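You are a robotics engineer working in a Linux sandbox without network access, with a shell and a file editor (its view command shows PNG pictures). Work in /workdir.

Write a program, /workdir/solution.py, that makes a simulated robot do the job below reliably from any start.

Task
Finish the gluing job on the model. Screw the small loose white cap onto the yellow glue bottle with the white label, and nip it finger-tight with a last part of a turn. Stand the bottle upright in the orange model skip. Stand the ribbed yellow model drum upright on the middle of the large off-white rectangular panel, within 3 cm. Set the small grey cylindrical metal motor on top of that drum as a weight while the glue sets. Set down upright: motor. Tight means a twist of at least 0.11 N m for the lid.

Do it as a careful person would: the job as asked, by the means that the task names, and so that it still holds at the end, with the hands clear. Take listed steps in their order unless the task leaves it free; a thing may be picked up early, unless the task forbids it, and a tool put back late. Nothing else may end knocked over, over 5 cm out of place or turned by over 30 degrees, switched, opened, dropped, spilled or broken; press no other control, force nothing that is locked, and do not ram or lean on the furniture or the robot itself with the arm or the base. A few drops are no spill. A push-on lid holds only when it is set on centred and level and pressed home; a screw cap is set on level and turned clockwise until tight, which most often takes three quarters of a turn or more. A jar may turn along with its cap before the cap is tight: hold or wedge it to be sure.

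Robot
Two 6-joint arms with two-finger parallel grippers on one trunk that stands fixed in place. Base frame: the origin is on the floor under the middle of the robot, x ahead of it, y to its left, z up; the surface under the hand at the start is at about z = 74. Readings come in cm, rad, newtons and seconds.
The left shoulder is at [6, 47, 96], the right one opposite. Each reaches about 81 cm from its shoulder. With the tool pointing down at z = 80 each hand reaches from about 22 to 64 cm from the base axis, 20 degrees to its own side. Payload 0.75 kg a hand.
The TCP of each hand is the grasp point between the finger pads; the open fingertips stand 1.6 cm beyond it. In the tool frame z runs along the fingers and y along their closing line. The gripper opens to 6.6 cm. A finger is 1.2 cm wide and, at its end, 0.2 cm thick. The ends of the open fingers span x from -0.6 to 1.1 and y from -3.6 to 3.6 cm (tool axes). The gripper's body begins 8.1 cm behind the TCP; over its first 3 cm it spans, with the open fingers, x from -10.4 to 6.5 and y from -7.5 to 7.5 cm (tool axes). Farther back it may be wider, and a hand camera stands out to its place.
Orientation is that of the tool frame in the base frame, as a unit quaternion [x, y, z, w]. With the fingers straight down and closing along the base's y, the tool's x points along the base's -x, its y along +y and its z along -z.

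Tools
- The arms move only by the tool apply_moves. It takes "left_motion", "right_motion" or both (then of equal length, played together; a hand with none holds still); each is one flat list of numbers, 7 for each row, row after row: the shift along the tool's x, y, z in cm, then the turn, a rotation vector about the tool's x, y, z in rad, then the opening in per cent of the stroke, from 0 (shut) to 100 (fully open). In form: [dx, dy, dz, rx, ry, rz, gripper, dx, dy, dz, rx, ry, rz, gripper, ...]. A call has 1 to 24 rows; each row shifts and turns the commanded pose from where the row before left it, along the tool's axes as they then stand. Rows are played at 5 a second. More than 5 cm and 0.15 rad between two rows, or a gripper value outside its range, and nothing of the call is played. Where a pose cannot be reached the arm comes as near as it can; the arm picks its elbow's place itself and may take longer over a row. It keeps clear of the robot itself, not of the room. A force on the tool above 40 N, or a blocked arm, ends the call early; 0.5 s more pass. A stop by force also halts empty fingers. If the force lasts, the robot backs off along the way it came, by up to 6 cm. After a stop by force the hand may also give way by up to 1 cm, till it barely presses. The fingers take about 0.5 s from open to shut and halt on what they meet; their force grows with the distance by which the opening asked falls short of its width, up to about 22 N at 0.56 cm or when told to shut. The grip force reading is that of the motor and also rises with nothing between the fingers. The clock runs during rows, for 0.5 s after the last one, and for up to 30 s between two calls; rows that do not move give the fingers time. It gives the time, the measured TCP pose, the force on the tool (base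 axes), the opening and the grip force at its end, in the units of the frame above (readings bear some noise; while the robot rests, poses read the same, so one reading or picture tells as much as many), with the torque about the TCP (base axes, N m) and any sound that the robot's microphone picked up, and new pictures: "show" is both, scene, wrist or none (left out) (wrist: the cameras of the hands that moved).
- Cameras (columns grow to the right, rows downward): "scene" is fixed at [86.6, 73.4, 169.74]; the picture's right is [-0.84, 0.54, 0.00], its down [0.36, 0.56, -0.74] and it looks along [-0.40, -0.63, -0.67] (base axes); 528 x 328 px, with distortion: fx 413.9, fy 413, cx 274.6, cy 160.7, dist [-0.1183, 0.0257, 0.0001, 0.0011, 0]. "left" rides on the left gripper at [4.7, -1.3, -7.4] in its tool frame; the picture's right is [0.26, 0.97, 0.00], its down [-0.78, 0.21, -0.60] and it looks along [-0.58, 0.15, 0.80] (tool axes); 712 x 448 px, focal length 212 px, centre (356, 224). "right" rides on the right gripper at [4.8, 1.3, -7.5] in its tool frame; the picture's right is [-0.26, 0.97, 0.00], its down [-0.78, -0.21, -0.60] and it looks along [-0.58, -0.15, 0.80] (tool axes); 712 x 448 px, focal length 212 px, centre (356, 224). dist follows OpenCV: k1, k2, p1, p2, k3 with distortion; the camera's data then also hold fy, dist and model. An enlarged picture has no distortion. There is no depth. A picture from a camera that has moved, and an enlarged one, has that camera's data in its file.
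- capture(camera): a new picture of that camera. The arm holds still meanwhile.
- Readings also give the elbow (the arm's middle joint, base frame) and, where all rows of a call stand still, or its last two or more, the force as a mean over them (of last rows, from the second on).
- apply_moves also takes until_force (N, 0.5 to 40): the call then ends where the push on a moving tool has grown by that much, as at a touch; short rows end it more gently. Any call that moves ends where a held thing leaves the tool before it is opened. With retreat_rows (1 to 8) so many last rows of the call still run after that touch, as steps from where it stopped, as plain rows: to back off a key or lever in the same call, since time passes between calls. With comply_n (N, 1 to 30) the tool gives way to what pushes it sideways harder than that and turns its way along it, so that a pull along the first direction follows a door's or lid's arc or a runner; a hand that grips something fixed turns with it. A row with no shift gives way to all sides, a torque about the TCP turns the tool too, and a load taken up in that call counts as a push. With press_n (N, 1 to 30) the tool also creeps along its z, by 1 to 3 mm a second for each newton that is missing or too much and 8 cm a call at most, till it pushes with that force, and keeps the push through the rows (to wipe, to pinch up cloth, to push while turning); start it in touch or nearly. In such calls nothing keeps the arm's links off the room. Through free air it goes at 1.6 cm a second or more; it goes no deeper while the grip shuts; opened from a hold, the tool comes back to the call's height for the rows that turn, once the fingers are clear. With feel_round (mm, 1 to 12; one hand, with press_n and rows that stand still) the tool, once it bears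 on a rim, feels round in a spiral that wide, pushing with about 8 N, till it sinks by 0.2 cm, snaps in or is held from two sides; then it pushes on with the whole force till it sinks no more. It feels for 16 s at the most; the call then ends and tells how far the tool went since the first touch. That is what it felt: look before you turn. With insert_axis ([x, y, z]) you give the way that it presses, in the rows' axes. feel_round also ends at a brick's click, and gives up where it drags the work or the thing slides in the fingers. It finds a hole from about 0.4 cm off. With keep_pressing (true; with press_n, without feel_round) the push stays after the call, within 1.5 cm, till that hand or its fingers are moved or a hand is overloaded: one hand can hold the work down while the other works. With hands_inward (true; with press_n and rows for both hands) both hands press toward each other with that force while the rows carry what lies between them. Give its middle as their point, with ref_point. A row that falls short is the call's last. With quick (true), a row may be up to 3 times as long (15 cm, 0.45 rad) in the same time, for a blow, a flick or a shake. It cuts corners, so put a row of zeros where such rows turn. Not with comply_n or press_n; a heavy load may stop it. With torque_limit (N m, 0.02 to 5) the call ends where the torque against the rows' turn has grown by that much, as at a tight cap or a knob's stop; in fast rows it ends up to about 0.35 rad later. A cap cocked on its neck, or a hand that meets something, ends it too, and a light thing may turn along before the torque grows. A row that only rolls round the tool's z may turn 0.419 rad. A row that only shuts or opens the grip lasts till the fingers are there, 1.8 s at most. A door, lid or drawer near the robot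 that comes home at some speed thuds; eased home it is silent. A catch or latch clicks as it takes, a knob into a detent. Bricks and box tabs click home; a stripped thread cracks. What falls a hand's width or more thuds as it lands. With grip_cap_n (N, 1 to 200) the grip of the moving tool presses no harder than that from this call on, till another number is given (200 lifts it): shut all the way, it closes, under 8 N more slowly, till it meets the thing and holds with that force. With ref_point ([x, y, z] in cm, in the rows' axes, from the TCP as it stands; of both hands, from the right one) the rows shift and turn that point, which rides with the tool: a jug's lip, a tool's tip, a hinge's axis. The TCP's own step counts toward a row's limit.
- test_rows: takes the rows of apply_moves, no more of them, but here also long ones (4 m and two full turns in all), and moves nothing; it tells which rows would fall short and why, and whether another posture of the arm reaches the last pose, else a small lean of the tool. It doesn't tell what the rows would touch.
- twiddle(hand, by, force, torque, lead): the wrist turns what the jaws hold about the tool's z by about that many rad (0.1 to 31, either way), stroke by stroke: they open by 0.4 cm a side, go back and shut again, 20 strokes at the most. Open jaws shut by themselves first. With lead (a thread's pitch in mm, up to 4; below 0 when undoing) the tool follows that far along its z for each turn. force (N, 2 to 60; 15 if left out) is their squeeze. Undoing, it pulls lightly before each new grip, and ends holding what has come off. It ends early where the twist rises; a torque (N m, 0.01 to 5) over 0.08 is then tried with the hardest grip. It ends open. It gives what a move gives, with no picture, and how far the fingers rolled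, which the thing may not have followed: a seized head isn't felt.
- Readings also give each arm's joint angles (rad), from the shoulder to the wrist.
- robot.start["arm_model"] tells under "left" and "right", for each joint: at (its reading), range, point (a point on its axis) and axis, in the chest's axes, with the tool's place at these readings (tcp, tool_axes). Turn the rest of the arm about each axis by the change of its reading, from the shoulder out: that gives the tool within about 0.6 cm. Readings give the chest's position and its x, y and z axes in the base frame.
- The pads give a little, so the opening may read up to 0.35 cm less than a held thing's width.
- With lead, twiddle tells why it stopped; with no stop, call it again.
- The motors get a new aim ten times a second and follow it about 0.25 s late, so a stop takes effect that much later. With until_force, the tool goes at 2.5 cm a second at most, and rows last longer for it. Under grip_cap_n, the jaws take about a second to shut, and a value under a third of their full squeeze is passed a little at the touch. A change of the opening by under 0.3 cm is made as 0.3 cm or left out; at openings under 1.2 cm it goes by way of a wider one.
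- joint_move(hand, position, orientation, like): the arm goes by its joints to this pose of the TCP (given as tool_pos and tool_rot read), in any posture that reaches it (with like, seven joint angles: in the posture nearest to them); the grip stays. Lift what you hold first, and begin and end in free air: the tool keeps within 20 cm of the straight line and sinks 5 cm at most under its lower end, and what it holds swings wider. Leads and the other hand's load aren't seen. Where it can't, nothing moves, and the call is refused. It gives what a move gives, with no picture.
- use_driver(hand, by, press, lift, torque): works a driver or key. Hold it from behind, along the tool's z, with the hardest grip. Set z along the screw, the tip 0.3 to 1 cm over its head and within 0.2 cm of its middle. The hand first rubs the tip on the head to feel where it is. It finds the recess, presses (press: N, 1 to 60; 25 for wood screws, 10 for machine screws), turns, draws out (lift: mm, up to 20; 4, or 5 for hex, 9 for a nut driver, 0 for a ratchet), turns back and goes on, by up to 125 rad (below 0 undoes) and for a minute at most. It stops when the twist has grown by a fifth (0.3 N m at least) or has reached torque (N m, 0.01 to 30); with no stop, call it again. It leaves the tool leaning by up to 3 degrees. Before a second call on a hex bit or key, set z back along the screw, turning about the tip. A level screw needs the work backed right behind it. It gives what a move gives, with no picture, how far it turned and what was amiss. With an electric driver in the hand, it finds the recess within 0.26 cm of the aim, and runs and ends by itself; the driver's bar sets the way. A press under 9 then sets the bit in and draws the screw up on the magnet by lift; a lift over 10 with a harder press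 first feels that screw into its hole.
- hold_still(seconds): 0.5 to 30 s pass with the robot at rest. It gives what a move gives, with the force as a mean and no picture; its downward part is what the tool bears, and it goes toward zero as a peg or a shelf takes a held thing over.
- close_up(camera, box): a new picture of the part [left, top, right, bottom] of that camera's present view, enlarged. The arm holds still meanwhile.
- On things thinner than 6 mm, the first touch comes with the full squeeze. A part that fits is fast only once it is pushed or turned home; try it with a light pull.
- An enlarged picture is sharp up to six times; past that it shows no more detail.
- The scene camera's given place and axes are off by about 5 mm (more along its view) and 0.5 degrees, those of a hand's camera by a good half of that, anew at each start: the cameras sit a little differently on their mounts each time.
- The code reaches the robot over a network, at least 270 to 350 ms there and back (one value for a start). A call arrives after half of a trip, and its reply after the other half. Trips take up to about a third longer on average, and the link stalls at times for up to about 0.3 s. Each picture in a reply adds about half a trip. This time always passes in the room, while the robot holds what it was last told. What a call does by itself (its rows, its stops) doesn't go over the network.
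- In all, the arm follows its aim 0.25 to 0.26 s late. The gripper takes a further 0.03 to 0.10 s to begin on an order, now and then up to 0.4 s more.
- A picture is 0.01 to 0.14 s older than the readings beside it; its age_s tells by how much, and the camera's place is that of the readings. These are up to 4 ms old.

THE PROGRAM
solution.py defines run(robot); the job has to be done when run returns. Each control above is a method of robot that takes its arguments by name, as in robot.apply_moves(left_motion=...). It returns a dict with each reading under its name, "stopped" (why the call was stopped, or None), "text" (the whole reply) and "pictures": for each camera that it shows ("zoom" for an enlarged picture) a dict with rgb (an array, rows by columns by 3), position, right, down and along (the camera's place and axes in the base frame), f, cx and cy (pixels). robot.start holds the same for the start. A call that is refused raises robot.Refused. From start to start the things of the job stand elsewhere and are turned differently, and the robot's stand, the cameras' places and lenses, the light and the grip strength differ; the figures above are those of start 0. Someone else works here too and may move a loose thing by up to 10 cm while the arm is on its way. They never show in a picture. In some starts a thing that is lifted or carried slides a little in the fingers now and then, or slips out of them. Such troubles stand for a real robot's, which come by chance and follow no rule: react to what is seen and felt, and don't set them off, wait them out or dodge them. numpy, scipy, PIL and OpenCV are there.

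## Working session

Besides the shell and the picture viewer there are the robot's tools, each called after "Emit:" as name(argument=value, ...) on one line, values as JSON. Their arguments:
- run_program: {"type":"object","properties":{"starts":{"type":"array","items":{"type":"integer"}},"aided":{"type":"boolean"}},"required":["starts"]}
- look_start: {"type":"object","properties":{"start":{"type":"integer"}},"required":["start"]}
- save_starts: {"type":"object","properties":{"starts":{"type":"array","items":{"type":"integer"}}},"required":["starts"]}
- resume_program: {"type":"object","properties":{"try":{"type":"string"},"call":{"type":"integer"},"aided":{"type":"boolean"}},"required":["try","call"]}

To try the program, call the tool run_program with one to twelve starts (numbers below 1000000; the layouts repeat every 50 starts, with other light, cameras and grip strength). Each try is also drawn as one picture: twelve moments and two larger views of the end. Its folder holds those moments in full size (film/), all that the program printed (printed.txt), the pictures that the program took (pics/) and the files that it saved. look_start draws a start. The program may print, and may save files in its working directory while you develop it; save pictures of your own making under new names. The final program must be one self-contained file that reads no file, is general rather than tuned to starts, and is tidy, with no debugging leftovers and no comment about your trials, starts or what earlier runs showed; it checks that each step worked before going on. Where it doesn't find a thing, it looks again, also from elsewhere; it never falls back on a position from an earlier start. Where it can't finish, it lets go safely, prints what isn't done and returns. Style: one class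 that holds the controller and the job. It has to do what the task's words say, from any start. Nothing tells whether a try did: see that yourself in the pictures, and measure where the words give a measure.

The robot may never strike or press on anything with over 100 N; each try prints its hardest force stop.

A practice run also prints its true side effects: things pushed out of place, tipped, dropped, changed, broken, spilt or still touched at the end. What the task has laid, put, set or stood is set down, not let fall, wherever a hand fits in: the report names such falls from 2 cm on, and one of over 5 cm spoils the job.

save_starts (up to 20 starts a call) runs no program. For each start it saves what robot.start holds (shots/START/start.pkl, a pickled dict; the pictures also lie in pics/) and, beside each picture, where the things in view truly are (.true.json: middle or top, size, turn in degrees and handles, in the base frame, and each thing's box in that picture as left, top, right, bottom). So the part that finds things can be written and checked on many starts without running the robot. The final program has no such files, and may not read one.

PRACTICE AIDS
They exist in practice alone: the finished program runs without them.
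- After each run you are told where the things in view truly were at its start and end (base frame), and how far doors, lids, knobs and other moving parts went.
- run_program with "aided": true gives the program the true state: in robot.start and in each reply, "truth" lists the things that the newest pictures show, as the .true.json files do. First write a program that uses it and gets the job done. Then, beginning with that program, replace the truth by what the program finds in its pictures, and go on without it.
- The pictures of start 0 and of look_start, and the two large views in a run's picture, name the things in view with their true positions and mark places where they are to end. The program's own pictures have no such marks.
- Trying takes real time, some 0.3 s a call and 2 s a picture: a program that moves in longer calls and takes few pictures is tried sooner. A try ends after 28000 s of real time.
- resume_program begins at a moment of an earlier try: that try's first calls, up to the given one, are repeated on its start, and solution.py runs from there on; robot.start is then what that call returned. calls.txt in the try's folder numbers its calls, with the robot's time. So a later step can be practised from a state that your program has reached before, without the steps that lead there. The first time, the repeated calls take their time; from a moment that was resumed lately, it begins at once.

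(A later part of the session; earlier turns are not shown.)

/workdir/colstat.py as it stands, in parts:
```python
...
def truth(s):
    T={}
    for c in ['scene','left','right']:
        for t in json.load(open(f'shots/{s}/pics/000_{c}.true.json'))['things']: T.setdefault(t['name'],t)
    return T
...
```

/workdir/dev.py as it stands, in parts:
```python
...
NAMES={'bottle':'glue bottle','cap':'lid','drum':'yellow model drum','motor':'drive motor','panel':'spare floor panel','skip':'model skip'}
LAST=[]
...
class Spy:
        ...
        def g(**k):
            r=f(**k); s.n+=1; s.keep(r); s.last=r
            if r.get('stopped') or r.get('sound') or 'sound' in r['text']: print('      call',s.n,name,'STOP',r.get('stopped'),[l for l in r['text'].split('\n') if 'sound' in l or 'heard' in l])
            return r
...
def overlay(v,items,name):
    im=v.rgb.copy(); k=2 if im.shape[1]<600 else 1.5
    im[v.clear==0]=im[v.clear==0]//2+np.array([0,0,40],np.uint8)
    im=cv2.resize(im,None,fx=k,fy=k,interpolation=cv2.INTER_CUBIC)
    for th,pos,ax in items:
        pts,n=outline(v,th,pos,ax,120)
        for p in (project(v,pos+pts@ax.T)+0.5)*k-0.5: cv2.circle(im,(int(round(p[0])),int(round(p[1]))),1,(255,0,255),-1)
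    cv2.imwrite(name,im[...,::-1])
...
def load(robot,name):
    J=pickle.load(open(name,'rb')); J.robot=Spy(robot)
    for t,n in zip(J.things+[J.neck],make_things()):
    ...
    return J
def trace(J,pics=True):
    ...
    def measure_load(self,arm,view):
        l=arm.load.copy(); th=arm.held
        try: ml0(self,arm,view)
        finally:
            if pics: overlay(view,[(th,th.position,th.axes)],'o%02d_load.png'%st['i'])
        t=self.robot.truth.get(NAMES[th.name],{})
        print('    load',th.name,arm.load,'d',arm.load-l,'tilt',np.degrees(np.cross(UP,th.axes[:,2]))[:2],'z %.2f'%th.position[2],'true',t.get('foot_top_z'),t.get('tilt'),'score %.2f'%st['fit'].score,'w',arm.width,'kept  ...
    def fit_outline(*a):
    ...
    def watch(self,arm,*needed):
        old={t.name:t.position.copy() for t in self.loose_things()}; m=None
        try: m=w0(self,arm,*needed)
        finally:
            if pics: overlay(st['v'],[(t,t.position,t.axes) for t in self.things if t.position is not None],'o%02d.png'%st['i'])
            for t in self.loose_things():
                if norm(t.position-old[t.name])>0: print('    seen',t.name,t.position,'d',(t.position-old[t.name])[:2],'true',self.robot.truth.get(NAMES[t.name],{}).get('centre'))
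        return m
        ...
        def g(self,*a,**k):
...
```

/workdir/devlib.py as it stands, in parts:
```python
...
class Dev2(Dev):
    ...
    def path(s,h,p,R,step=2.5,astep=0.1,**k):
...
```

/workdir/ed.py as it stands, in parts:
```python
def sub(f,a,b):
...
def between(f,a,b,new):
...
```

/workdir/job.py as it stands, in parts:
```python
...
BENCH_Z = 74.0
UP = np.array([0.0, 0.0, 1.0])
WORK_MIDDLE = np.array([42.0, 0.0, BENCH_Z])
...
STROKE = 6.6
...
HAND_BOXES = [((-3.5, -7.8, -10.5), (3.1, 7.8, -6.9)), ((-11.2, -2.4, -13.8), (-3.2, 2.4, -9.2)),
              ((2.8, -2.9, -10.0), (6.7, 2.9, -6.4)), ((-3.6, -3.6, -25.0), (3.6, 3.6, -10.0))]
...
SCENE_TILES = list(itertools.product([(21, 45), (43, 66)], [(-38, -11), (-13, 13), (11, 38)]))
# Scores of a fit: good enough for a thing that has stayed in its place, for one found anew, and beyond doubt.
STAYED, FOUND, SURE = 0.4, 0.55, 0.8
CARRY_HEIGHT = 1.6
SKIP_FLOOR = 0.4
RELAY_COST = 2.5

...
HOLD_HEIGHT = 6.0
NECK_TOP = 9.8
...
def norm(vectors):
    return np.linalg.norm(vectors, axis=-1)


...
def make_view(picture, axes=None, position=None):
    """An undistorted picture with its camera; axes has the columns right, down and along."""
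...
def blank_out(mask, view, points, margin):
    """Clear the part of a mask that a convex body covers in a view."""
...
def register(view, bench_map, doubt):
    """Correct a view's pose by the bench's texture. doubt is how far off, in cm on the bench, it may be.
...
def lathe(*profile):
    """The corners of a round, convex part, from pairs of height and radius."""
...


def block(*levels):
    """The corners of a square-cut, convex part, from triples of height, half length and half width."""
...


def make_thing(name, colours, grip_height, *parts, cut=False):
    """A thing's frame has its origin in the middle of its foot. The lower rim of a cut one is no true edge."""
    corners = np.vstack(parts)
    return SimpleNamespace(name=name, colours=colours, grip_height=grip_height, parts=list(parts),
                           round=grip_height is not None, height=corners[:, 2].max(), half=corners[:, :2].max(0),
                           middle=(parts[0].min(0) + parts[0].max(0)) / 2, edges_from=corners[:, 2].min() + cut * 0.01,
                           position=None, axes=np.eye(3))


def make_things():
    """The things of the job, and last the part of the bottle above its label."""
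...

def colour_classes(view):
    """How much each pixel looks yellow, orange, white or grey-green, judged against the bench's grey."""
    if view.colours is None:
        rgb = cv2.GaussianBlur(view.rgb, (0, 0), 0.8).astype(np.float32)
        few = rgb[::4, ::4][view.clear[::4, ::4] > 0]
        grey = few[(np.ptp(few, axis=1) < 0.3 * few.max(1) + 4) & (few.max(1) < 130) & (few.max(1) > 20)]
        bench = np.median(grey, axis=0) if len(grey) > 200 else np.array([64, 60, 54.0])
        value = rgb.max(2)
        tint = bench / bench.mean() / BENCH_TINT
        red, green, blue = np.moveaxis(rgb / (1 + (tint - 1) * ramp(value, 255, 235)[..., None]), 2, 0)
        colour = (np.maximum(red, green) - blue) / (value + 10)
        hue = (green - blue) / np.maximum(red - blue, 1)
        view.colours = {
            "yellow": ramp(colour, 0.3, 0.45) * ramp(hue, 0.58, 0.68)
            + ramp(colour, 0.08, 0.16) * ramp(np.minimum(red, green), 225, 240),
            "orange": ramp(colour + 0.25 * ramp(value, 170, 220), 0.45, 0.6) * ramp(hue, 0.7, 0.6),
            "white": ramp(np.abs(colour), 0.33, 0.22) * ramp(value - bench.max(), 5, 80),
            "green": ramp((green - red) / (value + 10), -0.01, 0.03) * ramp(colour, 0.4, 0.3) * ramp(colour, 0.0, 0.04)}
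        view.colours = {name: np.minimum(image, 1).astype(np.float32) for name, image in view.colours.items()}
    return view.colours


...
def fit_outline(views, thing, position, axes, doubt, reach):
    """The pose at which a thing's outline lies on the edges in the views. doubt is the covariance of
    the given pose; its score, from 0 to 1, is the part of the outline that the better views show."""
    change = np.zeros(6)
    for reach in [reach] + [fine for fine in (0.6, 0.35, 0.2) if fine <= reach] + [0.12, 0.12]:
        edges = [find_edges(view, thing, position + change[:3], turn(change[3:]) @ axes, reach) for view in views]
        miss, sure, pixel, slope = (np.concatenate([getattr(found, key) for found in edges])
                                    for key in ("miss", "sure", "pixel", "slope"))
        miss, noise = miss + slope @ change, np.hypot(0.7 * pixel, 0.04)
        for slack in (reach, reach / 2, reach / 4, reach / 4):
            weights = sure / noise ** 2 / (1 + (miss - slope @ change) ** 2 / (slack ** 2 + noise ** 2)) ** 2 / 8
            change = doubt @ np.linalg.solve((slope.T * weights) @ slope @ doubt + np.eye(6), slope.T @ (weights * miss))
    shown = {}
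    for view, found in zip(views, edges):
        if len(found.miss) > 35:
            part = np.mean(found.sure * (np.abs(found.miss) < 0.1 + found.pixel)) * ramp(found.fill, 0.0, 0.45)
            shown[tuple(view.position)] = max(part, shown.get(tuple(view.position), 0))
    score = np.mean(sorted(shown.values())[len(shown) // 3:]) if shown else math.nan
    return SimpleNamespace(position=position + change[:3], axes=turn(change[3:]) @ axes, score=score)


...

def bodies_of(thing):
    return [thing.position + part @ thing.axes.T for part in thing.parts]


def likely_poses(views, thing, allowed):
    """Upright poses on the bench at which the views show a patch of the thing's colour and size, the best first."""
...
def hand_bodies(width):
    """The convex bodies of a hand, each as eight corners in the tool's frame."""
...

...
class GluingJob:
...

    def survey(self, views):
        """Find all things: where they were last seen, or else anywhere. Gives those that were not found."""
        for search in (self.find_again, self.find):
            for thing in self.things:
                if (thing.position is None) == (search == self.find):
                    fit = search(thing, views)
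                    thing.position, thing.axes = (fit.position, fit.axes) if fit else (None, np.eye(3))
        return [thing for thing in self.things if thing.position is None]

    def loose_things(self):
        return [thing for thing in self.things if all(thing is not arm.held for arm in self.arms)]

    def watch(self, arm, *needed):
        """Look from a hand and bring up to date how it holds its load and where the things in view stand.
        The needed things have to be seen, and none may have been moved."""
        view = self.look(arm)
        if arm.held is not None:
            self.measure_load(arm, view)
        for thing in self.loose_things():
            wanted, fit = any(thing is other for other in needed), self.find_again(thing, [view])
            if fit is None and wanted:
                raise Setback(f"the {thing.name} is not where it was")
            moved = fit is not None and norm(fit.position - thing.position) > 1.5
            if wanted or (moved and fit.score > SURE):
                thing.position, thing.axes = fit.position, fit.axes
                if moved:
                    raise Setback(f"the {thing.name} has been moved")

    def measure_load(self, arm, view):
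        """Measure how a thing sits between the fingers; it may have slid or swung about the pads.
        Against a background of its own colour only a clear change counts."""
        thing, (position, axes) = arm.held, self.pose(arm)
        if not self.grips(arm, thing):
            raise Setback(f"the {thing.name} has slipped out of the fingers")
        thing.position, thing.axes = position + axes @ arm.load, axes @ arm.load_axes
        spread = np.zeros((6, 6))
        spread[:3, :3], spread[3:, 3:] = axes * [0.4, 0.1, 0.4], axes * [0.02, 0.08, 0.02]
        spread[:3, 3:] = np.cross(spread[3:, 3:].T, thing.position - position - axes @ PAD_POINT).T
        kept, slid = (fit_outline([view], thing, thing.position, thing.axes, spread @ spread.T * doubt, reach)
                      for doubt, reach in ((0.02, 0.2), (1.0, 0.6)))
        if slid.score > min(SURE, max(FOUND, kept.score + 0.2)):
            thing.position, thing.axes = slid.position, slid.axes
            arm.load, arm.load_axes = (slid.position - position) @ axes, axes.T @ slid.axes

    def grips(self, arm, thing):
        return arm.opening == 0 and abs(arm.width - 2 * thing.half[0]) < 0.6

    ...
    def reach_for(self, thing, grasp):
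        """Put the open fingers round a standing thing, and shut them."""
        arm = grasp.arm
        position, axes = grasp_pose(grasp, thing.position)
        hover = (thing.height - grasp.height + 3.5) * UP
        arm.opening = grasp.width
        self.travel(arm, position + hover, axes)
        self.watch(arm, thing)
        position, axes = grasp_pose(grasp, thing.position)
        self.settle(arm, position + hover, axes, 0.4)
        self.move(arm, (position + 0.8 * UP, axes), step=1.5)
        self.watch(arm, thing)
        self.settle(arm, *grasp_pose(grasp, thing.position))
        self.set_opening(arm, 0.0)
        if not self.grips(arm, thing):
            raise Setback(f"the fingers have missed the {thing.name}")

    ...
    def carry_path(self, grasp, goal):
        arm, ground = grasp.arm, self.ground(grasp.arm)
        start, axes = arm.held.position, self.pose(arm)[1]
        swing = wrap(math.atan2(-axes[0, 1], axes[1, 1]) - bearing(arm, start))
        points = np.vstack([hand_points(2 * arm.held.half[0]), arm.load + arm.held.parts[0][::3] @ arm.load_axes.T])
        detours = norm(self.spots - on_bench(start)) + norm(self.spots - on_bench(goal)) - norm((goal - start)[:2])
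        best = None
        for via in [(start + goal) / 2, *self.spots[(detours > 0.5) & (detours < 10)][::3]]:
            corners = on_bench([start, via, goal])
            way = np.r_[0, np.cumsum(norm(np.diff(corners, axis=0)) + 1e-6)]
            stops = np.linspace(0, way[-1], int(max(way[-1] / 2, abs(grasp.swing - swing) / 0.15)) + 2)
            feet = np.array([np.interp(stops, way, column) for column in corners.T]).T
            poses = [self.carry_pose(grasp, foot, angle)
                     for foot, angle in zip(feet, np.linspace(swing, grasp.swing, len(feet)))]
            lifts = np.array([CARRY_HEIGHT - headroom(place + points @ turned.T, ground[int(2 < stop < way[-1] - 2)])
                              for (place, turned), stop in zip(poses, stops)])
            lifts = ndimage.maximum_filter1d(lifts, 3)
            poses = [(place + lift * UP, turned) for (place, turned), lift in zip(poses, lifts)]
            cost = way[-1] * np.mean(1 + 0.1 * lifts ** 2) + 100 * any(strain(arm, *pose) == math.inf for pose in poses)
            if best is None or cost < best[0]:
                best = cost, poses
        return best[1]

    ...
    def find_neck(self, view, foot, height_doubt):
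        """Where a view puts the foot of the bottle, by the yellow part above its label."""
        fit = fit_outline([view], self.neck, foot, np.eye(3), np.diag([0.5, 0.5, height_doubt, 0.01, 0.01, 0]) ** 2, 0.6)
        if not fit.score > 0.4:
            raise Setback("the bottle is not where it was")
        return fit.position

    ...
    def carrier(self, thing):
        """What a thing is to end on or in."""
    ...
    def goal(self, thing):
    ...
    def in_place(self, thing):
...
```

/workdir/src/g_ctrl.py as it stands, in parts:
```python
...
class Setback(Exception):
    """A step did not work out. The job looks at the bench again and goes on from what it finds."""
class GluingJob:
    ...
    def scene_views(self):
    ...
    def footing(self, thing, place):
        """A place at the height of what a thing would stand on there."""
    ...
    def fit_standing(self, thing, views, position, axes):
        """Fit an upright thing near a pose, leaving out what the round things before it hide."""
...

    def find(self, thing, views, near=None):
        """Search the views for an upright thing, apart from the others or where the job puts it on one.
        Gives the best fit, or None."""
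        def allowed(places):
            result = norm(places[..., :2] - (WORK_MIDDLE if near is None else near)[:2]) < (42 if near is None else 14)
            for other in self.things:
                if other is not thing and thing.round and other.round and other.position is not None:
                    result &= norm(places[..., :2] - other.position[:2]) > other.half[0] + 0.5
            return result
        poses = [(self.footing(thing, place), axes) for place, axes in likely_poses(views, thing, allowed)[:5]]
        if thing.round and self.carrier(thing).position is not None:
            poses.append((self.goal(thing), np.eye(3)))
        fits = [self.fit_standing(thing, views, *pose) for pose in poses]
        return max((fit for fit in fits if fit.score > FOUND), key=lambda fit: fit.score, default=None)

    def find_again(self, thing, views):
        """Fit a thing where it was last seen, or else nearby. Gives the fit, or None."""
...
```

```bash
cd /workdir && cat > dataset.py <<'E'
"""rebuild the first survey's views of a run: data/<start>.pkl = (J, views, truth)"""
from dev import *
import glob,json,os,re,colstat
from PIL import Image
def pic(f):
    d=json.load(open(f[:-4]+'.json')); d['rgb']=np.array(Image.open(f).convert('RGB')); return d
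class Fake:
    def __init__(s,files): s.files=list(files)
    def close_up(s,**k): return {'pictures':{'zoom':pic(s.files.pop(0))}}
def build(run):
    f=sorted(glob.glob(run+'/J*.pkl'))
    if not f: return
    J=pickle.load(open(f[0],'rb')); ps=[p for p in sorted(glob.glob(run+'/pics/*.png')) if '/000_' not in p]
    J.robot=Fake([p for p in ps if 'zoom' in p][:6]); views=J.scene_views(); J.robot=None
    for p in [p for p in ps if 'zoom' not in p][:6]:
        arm=J.left if 'left' in p else J.right; d=pic(p); v=make_view(d)
        def mask(v):
            axes=v.axes@arm.camera_axes.T; position=v.position-axes@arm.camera; v.clear[:]=1
            for body in hand_bodies(STROKE)[:-len(HAND_BOXES)]: blank_out(v.clear,v,position+body@axes.T,v.f*0.012)
        mask(v)
        if register(v,J.bench_map,4.0) is not None: views.append(v)
    for v in views: v.bench=None
    return J,views
def get(s):
    J,views=pickle.load(open('data/%s.pkl'%s,'rb')); new=make_things()
    *J.things,J.neck=new; J.panel,J.skip,J.drum,J.bottle,J.motor,J.cap=J.things
    return J,views,colstat.truth(int(s)%50)
if __name__=='__main__':
    os.makedirs('data',exist_ok=True)
    for run in sorted(glob.glob('runs/0[2-9]*_start*')+glob.glob('runs/[1-9]*_start*'))[::-1]:
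        s=run.split('start')[1]
        if int(run[5:8])>=23 and not os.path.exists('data/%s.pkl'%s) and os.path.exists(run+'/J022.pkl'):
            r=build(run); pickle.dump(r,open('data/%s.pkl'%s,'wb')); print(s,len(r[1]),end='; ',flush=True)
E
python3 dataset.py; du -sh data; df -h . | tail -1; cat > t19.py <<'E'
from dataset import *
for s in sys.argv[1:]:
    J,views,T=get(s); t0=time.time()
    line='%s:'%s
    for th in J.things:
        true=np.array(T[NAMES[th.name]]['centre'][:2]) if NAMES[th.name] in T else np.zeros(2)
        def allowed(places):
            result = norm(places[..., :2] - WORK_MIDDLE[:2]) < 42
            for other in J.things:
                if other is not th and th.round and other.round and other.position is not None:
                    result &= norm(places[..., :2] - other.position[:2]) > other.half[0] + 0.5
            return result
        c=likely_poses(views,th,allowed)
        rank=[i for i,(p,a) in enumerate(c) if norm(p[:2]-true)<1.5][:1]
        fits=[J.fit_standing(th,views,J.footing(th,p),a) for p,a in c[:8]]
        good=[f for f in fits if norm(f.position[:2]-true)<1.5]; bad=[f for f in fits if norm(f.position[:2]-true)>2.5 and f.score>0]
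        if good: g=max(good,key=lambda f:f.score); th.position,th.axes=g.position,g.axes
        b=max(bad,key=lambda f:f.score,default=None)
        line+=' %s r%s %.2f/%.2f%s'%(th.name,rank[0] if rank else '-',g.score if good else 0,b.score if b else 0,b.position[:2].round() if b and b.score>0.45 else '')
    print(line,'%.0fs'%(time.time()-t0),flush=True)
E
(python3 t19.py 0 1 2 3 4 5 6 7 8 9 10 > /tmp/a.txt & python3 t19.py 11 12 13 14 15 16 17 18 19 20 > /tmp/b.txt; wait); cat /tmp/a.txt /tmp/b.txt
```

```text
8 12; 20 12; 19 12; 18 12; 17 12; 16 12; 15 12; 14 12; 9 12; 6 12; 5 12; 13 12; 12 12; 11 12; 10 12; 7 12; 4 12; 2 12; 1 12; 0 12; 3 12; 311M	data
/dev/vda        252G  8.2G   73G  11% /
0: panel r0 1.00/0.51[46. 19.] skip r0 0.73/0.41 drum r0 0.98/0.35 bottle r0 0.97/0.46[77. 24.] motor r0 0.83/0.45 cap r0 0.97/0.42 9s
1: panel r0 1.00/0.48[43. 17.] skip r0 0.79/0.50[ 56. -18.] drum r0 0.99/0.46[40. -6.] bottle r0 0.99/0.47[76. 23.] motor r0 0.86/0.45 cap r0 0.99/0.51[70. 10.] 6s
2: panel r0 0.98/0.46[25. 18.] skip r0 0.71/0.17 drum r0 1.00/0.51[ 43. -13.] bottle r0 0.98/0.48[ 66. -19.] motor r0 0.99/0.43 cap r0 0.96/0.50[54. 39.] 5s
3: panel r0 0.97/0.47[48. 27.] skip r0 0.80/0.27 drum r0 0.99/0.30 bottle r0 0.98/0.50[ 70. -19.] motor r0 0.89/0.43 cap r0 0.99/0.60[71.  9.] 5s
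4: panel r0 0.99/0.53[33. 17.] skip r0 0.85/0.29 drum r0 0.99/0.35 bottle r0 0.99/0.62[ 70. -14.] motor r0 0.99/0.53[ 70. -14.] cap r0 1.00/0.51[ 70. -13.] 7s
5: panel r0 0.88/0.55[44. 14.] skip r0 0.73/0.26 drum r0 0.99/0.24 bottle r0 0.98/0.59[77. 18.] motor r0 0.88/0.40 cap r0 0.95/0.48[70.  5.] 6s
6: panel r0 0.93/0.61[34. 12.] skip r0 0.75/0.31 drum r0 1.00/0.27 bottle r0 0.99/0.51[ 70. -18.] motor r0 0.87/0.45[77. 23.] cap r0 1.00/0.65[71. 10.] 6s
7: panel r0 0.99/0.53[37. 19.] skip r0 0.83/0.33 drum r0 0.99/0.22 bottle r0 0.98/0.50[ 70. -24.] motor r0 0.95/0.43 cap r0 1.00/0.51[71.  4.] 6s
8: panel r0 0.77/0.50[53. 18.] skip r0 0.71/0.43 drum r0 0.98/0.23 bottle r0 0.95/0.36 motor r0 0.89/0.40 cap r0 1.00/0.57[76. 15.] 6s
9: panel r0 0.86/0.51[45. 28.] skip r0 0.72/0.22 drum r0 1.00/0.14 bottle r0 0.96/0.42 motor r0 0.92/0.30 cap r0 0.96/0.53[ 72. -24.] 5s
10: panel r0 1.00/0.37 skip r0 0.78/0.28 drum r0 1.00/0.45 bottle r0 0.98/0.53[76. 18.] motor r0 0.96/0.47[76. 18.] cap r3 0.95/0.45[70.  4.] 6s
11: panel r0 1.00/0.43 skip r0 0.80/0.16 drum r0 1.00/0.32 bottle r0 0.97/0.49[76. 23.] motor r0 0.93/0.44 cap r0 0.99/0.52[71.  9.] 7s
12: panel r0 1.00/0.55[39. 15.] skip r0 0.84/0.21 drum r0 1.00/0.35 bottle r0 0.98/0.47[ 71. -18.] motor r0 0.72/0.44 cap r0 0.97/0.45 7s
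13: panel r0 0.98/0.56[43. 23.] skip r0 0.79/0.36 drum r0 1.00/0.23 bottle r0 0.98/0.46[ 76. -19.] motor r0 0.93/0.36 cap r0 0.99/0.52[ 76. -18.] 8s
14: panel r0 1.00/0.16 skip r0 0.69/0.23 drum r0 1.00/0.30 bottle r0 0.95/0.43 motor r0 0.97/0.38 cap r0 0.97/0.50[ 74. -22.] 7s
15: panel r0 0.98/0.41 skip r0 0.86/0.36 drum r0 0.93/0.28 bottle r0 0.97/0.43 motor r0 0.88/0.37 cap r0 1.00/0.48[ 75. -13.] 7s
16: panel r0 0.95/0.47[34. 30.] skip r0 0.82/0.40 drum r0 1.00/0.24 bottle r0 0.93/0.55[ 70. -14.] motor r0 0.93/0.53[ 70. -14.] cap r6 0.99/0.65[71. 15.] 7s
17: panel r0 1.00/0.52[46. 15.] skip r0 0.74/0.27 drum r0 1.00/0.46[46. -3.] bottle r0 0.99/0.48[ 75. -24.] motor r0 0.95/0.47[ 75. -24.] cap r0 0.97/0.52[75.  4.] 7s
18: panel r0 1.00/0.59[29. 15.] skip r0 0.68/0.26 drum r0 1.00/0.40 bottle r0 0.97/0.47[77. 23.] motor r0 0.85/0.45 cap r0 1.00/0.55[ 70. -18.] 6s
19: panel r0 0.99/0.52[43. 30.] skip r0 0.82/0.29 drum r0 1.00/0.39 bottle r0 0.96/0.49[ 71. -13.] motor r0 0.99/0.52[ 71. -13.] cap r0 1.00/0.68[ 73. -24.] 7s
20: panel r0 0.97/0.48[51. 41.] skip r0 0.73/0.39 drum r0 1.00/0.41 bottle r0 0.98/0.54[72. 18.] motor r0 0.86/0.45 cap r0 1.00/0.46[55. 34.] 6s
```

```bash
cd /workdir && cat > t20.py <<'E'
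from dev import *
L=pickle.load(open(sys.argv[1],'rb'))
for a,f in L: print(a[1].name,a[2],f.position,'%.2f'%f.score)
a,f=L[int(sys.argv[2])]
J=pickle.load(open(sys.argv[3],'rb'))
overlay(a[0][0],[(a[1],f.position,f.axes)]+[(t,t.position,t.axes) for t in J.things if t.position is not None],'v/a.png')
print([(t.name,t.position) for t in J.things])
E
ls runs/032_start19/ | tr '\n' ' '; python3 t20.py runs/032_start19/last206.pkl -1 runs/032_start19/J206.pkl
```

```text
J022.pkl J043.pkl J065.pkl J138.pkl J159.pkl J187.pkl J206.pkl J219.pkl J239.pkl J241.pkl J242.pkl J262.pkl J275.pkl J287.pkl J307.pkl J321.pkl J333.pkl J353.pkl J366.pkl J378.pkl J398.pkl J410.pkl J422.pkl calls.txt film film.png last206.pkl last241.pkl last275.pkl last321.pkl last366.pkl last410.pkl log.txt pics printed.txt solution.py skip [ 52.19 -11.86  74.  ] [ 51.91 -11.63  74.  ] nan
bottle [ 52.39 -11.7   74.4 ] [ 52.39 -11.7   74.4 ] nan
motor [28.62 13.42 74.  ] [28.6  13.38 74.  ] nan
drum [39.24 28.47 76.65] [39.25 28.46 76.64] 0.97
drum [39.24 28.47 76.65] [39.26 28.46 76.62] 0.97
panel [39.34 28.63 74.  ] [39.35 28.63 74.  ] nan
[('panel', array([39.34, 28.63, 74.  ])), ('skip', array([ 52.19, -11.86,  74.  ])), ('drum', array([39.26, 28.46, 76.62])), ('bottle', array([ 52.39, -11.7 ,  74.4 ])), ('motor', array([28.62, 13.42, 74.  ]))]
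```

View /workdir/v/a.png

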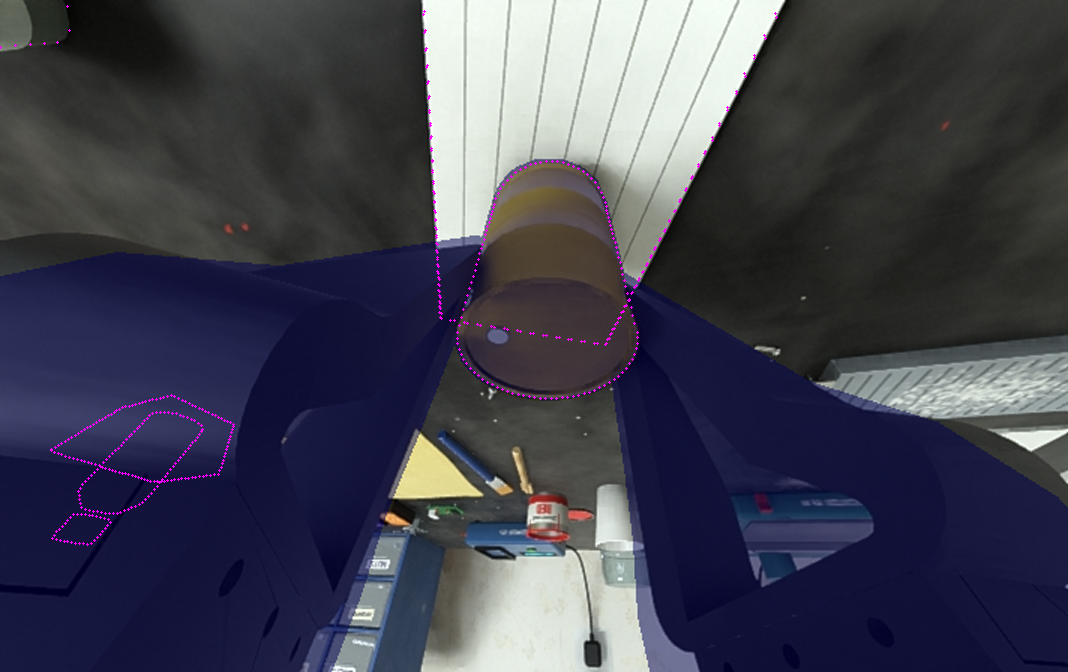

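```bash
cd /workdir && sed -n '/== deliver drum/,/== take_stock/p' runs/032_start15/log.txt | grep -v "^  File\|~~\|truth.*lid" | cut -c1-190 | head -70
```

```text
== deliver drum call 160 t 286.3
== transfer drum   panel call 160 t 286.3
   drum l l28 c2.1 [55.  1.]>[49. 30.]
== pick_up drum  call 161 t 291.3
  look 34 call 163 left [54.37  1.31 82.55] shift [ 0.09 -0.14  0.13] 0.6deg
    seen drum [54.79  0.61 74.  ] d [-0.02 -0.  ] true [54.8, 1.3, 77.1]
  look 35 call 166 left [54.47  0.79 79.48] shift [-0.02  0.06 -0.02] 0.1deg
    seen drum [54.79  0.64 74.  ] d [-0.    0.03] true [54.8, 1.3, 77.1]
      truth 169 yellow model drum [54.8, 1.3, 77.1] > [54.8, 1.2, 78.9] tilt 0
  look 36 call 170 left [54.65  0.71 80.95] shift [ 0.04 -0.08  0.27] 0.3deg
    load drum [2.11 0.01 4.49] d [ 0.03  0.01 -0.02] tilt [-0.12 -0.07] z 76.00 true [75.9, 82.3] 0 score 0.98 w 4.07 kept 0.98
== carry   panel call 170 t 305.7
      truth 171 yellow model drum [54.9, 1.2, 79.1] > [52.4, 12.1, 78.8] tilt 0
  look 37 call 172 left [52.04 11.72 80.55] shift [-0.13  0.15 -0.23] 0.2deg
    load drum [ 2.06 -0.    4.05] d [-0.05 -0.01 -0.43] tilt [-0.64  0.33] z 76.01 true [75.6, 81.9] 0 score 0.92 w 4.07 kept 0.86
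      truth 173 yellow model drum [52.3, 12.1, 78.7] > [50.2, 23.1, 79.4] tilt 1
  look 38 call 174 left [49.85 22.65 81.26] shift [ 0.03 -0.    0.15] 0.1deg
    load drum [2.03 0.03 4.5 ] d [-0.03  0.03  0.45] tilt [-0.35 -0.93] z 76.33 true [76.3, 82.6] 1 score 0.88 w 4.07 kept 0.73
      truth 175 yellow model drum [50.2, 23.2, 79.4] > [48.8, 30.7, 79.7] tilt 0
  look 39 call 176 left [48.38 30.17 81.53] shift [-0.08 -0.03  0.02] 0.2deg
    load drum [2.   0.04 4.54] d [-0.03  0.01  0.04] tilt [-0.54 -0.39] z 76.58 true [76.5, 82.9] 0 score 0.93 w 4.07 kept 0.93
    seen panel [48.63 30.25 74.  ] d [0.04 0.08] true [48.6, 30.9, 74.4]
== set_down   call 176 t 315.0
      truth 177 yellow model drum [48.7, 30.7, 79.7] > [48.5, 31.1, 78.2] tilt 1
  look 40 call 178 left [48.18 30.52 80.03] shift [ 0.01 -0.02 -0.09] 0.1deg
    load drum [2.   0.03 4.55] d [-0.01 -0.01  0.  ] tilt [0.4  0.65] z 75.07 true [75.0, 81.4] 1 score 0.98 w 4.07 kept 0.98
  look 41 call 184 left [48.33 30.18 85.21] shift [ 0.02 -0.04  0.11] 0.1deg
    seen drum [48.81 30.13 74.8 ] d [ 0.04 -0.06] true [48.8, 30.8, 77.9]
saved J184.pkl at call 184
== deliver motor call 184 t 325.3
== transfer motor   drum call 184 t 325.3
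   motor l l28 c1.6 [44. -7.]>[49. 30.]
== pick_up motor  call 184 t 325.3
  look 42 call 186 left [44.08 -6.81 82.72] shift [ 0.02 -0.06 -0.22] 0.2deg
    seen motor [44.32 -7.4  74.  ] d [-0.02 -0.04] true [44.3, -6.7, 76.8]
  look 43 call 189 left [44.18 -7.24 79.04] shift [ 0.05  0.01 -0.03] 0.0deg
    seen motor [44.34 -7.44 74.  ] d [ 0.02 -0.03] true [44.3, -6.7, 76.8]
      truth 192 drive motor [44.3, -6.7, 76.8] > [44.1, -6.5, 77.8] tilt 1
  look 44 call 193 left [44.07 -7.04 79.3 ] shift [0.01 0.01 0.06] 0.0deg
    load motor [1.77 0.03 3.87] d [ 0.08  0.03 -0.01] tilt [1.14 0.85] z 75.04 true [75.0, 80.7] 1 score 0.86 w 3.61 kept 0.85
== carry   drum call 193 t 339.7
      truth 194 drive motor [44.1, -6.5, 77.8] > [43.9, 5.1, 78.0] tilt 1
  look 45 call 195 left [43.76  4.71 79.49] shift [-0.05  0.13  0.03] 0.1deg
    load motor [1.77 0.03 3.88] d [0.   0.   0.01] tilt [0.24 0.63] z 75.23 true [75.2, 80.8] 0 score 0.84 w 3.61 kept 0.84
      truth 196 drive motor [43.9, 5.2, 78.0] > [46.2, 15.5, 76.8] tilt 1
  look 46 call 197 left [45.69 15.26 80.32] shift [ 0.03 -0.12 -0.01] 0.2deg
    load motor [ 1.99 -0.02  4.19] d [ 0.21 -0.05  0.31] tilt [-1.   -0.63] z 75.69 true [74.0, 79.7] 1 score 0.61 w 3.5 kept 0.14
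      truth 198 yellow model drum [48.8, 30.8, 77.9] > [48.9, 31.9, 78.1] tilt 4
      truth 198 drive motor [46.2, 15.5, 76.8] > [48.7, 26.8, 80.9] tilt 39
      truth 199 drive motor [48.7, 26.8, 80.9] > [51.9, 19.5, 76.2] tilt 101
  look 47 call 199 left [47.92 26.46 87.51] shift [0.04 0.06 0.14] 0.0deg
!! carry @199: the motor has slipped out of the fingers
Traceback (most recent call last):
job.Setback: the motor has slipped out of the fingers
Setback: the motor has slipped out of the fingers
saved J199.pkl at call 199
== clear_hands  call 199 t 350.2
      truth 200 drive motor [51.9, 19.5, 76.2] > [52.6, 18.8, 75.9] tilt 90
      call 201 apply_moves STOP stopped in row 1 (left hand): the held thing left the tool; the commanded pose is now the measured one []
saved J204.pkl at call 204
== take_stock  call 204 t 360.3
```

```bash
cd /workdir && python3 - <<'E'
from ed import *
# A: perception
between('a_head.py','# Scores of a fit','CARRY_HEIGHT','''SEARCH_AREA = np.array([27.0, 45.0])
# Scores of a fit: good enough for a thing where it is expected, and beyond doubt.
FAIR, SURE = 0.4, 0.8
''')
sub('a_head.py','CARRY_HEIGHT = 1.6\n','CARRY_HEIGHT = 1.6\nEXTRA_HEIGHT = 1.0\n')
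between('d_thing.py','def make_thing(','def colour_classes(','''def make_thing(name, colours, telling, grip_height, *parts, cut=False):
    """A thing's frame has its origin in the middle of its foot. telling is the score of a fit that sets it
    apart from the clutter. The lower rim of a cut one is no true edge."""
    corners = np.vstack(parts)
    return SimpleNamespace(name=name, colours=colours, telling=telling, grip_height=grip_height, parts=list(parts),
                           round=grip_height is not None, height=corners[:, 2].max(), half=corners[:, :2].max(0),
                           middle=(parts[0].min(0) + parts[0].max(0)) / 2, edges_from=corners[:, 2].min() + cut * 0.01,
                           position=None, axes=np.eye(3))


def make_things():
    """The things of the job, and last the part of the bottle above its label."""
    shoulder = [(6.2, 2.02), (6.5, 2.02), (7.0, 1.89), (7.5, 1.47), (7.95, 1.05)]
    neck = lathe((7.9, 0.8), (NECK_TOP, 0.8))
    return [make_thing("panel", ("white",), 0.68, None, block((0, 7.95, 4.95), (0.8, 7.95, 4.95))),
            make_thing("skip", ("orange", "white"), 0.55, None,
                       block((0, 4.0, 2.85), (4.55, 5.35, 3.25), (4.55, 4.95, 3.95))),
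            make_thing("drum", ("yellow",), 0.7, 4.3, lathe((0, 2.1), (6.3, 2.1))),
            make_thing("bottle", ("yellow", "white"), 0.66, 5.4, lathe((0, 1.77), (0.25, 2.02), *shoulder), neck),
            make_thing("motor", ("green", "white"), 0.6, 3.6,
                       lathe((0, 1.84), (4.95, 1.84)), lathe((4.95, 1.1), (5.6, 0.45))),
            make_thing("cap", ("white",), 0.72, 1.0, lathe((0, 1.1), (1.48, 1.1), (1.6, 1.03))),
            make_thing("neck", ("yellow",), FAIR, HOLD_HEIGHT, lathe(*shoulder), neck, cut=True)]


''')
sub('d_thing.py','if len(found.miss) > 35:','if len(found.miss) > (35 if thing.round else 20):')
sub('i_cap.py','if not fit.score > 0.4:','if not fit.score > self.neck.telling:')
between('g_ctrl.py','    def find(',None,'''    def search(self, thing, views, near=None):
        """Search the views for a thing, apart from the others. Gives the best telling fit, or None."""
        def allowed(places):
            result = (np.abs(places - WORK_MIDDLE)[..., :2] < SEARCH_AREA).all(-1)
            if near is not None:
                result &= norm((places - near)[..., :2]) < 14
            for other in self.things:
                if other is not thing and thing.round and other.round and other.position is not None:
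                    result &= norm((places - other.position)[..., :2]) > other.half[0] + 0.5
            return result
        fits = []
        for place, axes in likely_poses(views, thing, allowed)[:12 if near is None else 4]:
            fits.append(self.fit_standing(thing, views, self.footing(thing, place), axes))
            if fits[-1].score > SURE:
                break
        return best_of(fits, thing.telling)

    def find(self, thing, views, near=None):
        """Fit a thing where it was last seen or where the job puts it, or else search for it."""
        poses = [] if thing.position is None else [(thing.position, thing.axes)]
        if thing.round and near is None and self.carrier(thing).position is not None and not self.in_place(thing):
            poses.append((self.goal(thing), np.eye(3)))
        fits = [self.fit_standing(thing, views, *pose) for pose in poses]
        if near is not None and math.isnan(fits[0].score):
            return None if thing.round else SimpleNamespace(position=thing.position, axes=thing.axes, score=0.0)
        return best_of(fits, thing.telling) or self.search(thing, views, near) or best_of(fits, FAIR)
''')
sub('d_thing.py','def bodies_of(','''def best_of(fits, least):
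    return max((fit for fit in fits if fit.score > least), key=lambda fit: fit.score, default=None)


def bodies_of(''')
between('h_job.py','    def survey(','    def loose_things(','''    def survey(self, views):
        """Find all things in the views. Gives those that were not found."""
        for thing in self.things:
            fit = self.find(thing, views)
            thing.position, thing.axes = (fit.position, fit.axes) if fit else (None, np.eye(3))
        return [thing for thing in self.things if thing.position is None]

''')
sub('h_job.py','self.find_again(thing, [view])','self.find(thing, [view], thing.position)')
# B: slides
between('h_job.py','        kept, slid = (fit_outline','    def grips(','''        doubt = spread @ spread.T
        kept = fit_outline([view], thing, thing.position, thing.axes, 0.02 * doubt, 0.2)
        slides = (0.0,) if kept.score > SURE else np.arange(0, thing.height - arm.grasp.height + 1.2, 0.7)
        fit = best_of([fit_outline([view], thing, thing.position - slide * UP, thing.axes, doubt, 0.6) for slide in slides],
                      min(SURE, max(FAIR, kept.score) + 0.2))
        if fit is not None:
            slide, thing.position, thing.axes = norm(fit.position - thing.position), fit.position, fit.axes
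            arm.load, arm.load_axes = (fit.position - position) @ axes, axes.T @ fit.axes
            if slide > 0.8:
                raise Setback(f"the {thing.name} has slid in the fingers")

''')
sub('h_job.py','''        arm, ground = grasp.arm, self.ground(grasp.arm)
        start,''','''        arm = grasp.arm
        ground = [heights + EXTRA_HEIGHT * (heights > BENCH_Z) for heights in self.ground(arm)]
        start,''')
s=open('dev.py').read()
s=s.replace("'kept %.2f'%LAST[-2][1].score)","'all',[round(float(f.score),2) for a,f in LAST[-6:] if a[1] is th and a[0][0] is view])")
s=s.replace("old={t.name:t.position.copy() for t in self.loose_things()}","old={t.name:t.position.copy() for t in self.loose_things() if t.position is not None}").replace("if norm(t.position-old[t.name])>0:","if t.name in old and norm(t.position-old[t.name])>0:")
open('dev.py','w').write(s)
E
sh build.sh; grep -n "FOUND\|STAYED" job.py; cat > t21.py <<'E'
from dataset import *
for s in sys.argv[1:]:
    J,views,T=get(s); t0=time.time(); line='%s:'%s
    for name,vs in (('all',views),('scene',views[:6]),('hand',views[6:])):
        for t in J.things: t.position=None; t.axes=np.eye(3)
        lost=J.survey(vs)
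        bad=[(t.name,t.position[:2].round()) for t in J.things if t.position is not None and NAMES[t.name] in T and norm(t.position[:2]-T[NAMES[t.name]]['centre'][:2])>1.5]
        if lost or bad: line+=' %s: lost %s bad %s;'%(name,[t.name for t in lost],bad)
    print(line,'%.0fs'%(time.time()-t0),flush=True)
E
(python3 t21.py 0 1 2 3 4 5 6 7 8 9 10 > /tmp/a.txt & python3 t21.py 11 12 13 14 15 16 17 18 19 20 > /tmp/b.txt; wait); cat /tmp/a.txt /tmp/b.txt
```

```text
0: scene: lost [] bad [('skip', array([40., 20.]))]; 6s
1: 5s
2: scene: lost ['motor', 'cap'] bad []; 9s
3: scene: lost ['motor'] bad []; 7s
4: scene: lost [] bad [('skip', array([40., 16.]))]; 5s
5: 9s
6: 8s
7: scene: lost [] bad [('panel', array([37., 19.]))]; 7s
8: 10s
9: 8s
10: scene: lost ['panel', 'cap'] bad []; 7s
11: 7s
12: scene: lost [] bad [('panel', array([38., 15.]))]; 7s
13: scene: lost [] bad [('skip', array([39., 20.]))]; 9s
14: scene: lost ['panel', 'cap'] bad []; 9s
15: 5s
16: scene: lost ['cap'] bad []; 7s
17: 4s
18: scene: lost ['motor'] bad []; 7s
19: scene: lost ['motor'] bad [('drum', array([ 43., -10.]))]; 6s
20: 8s
```

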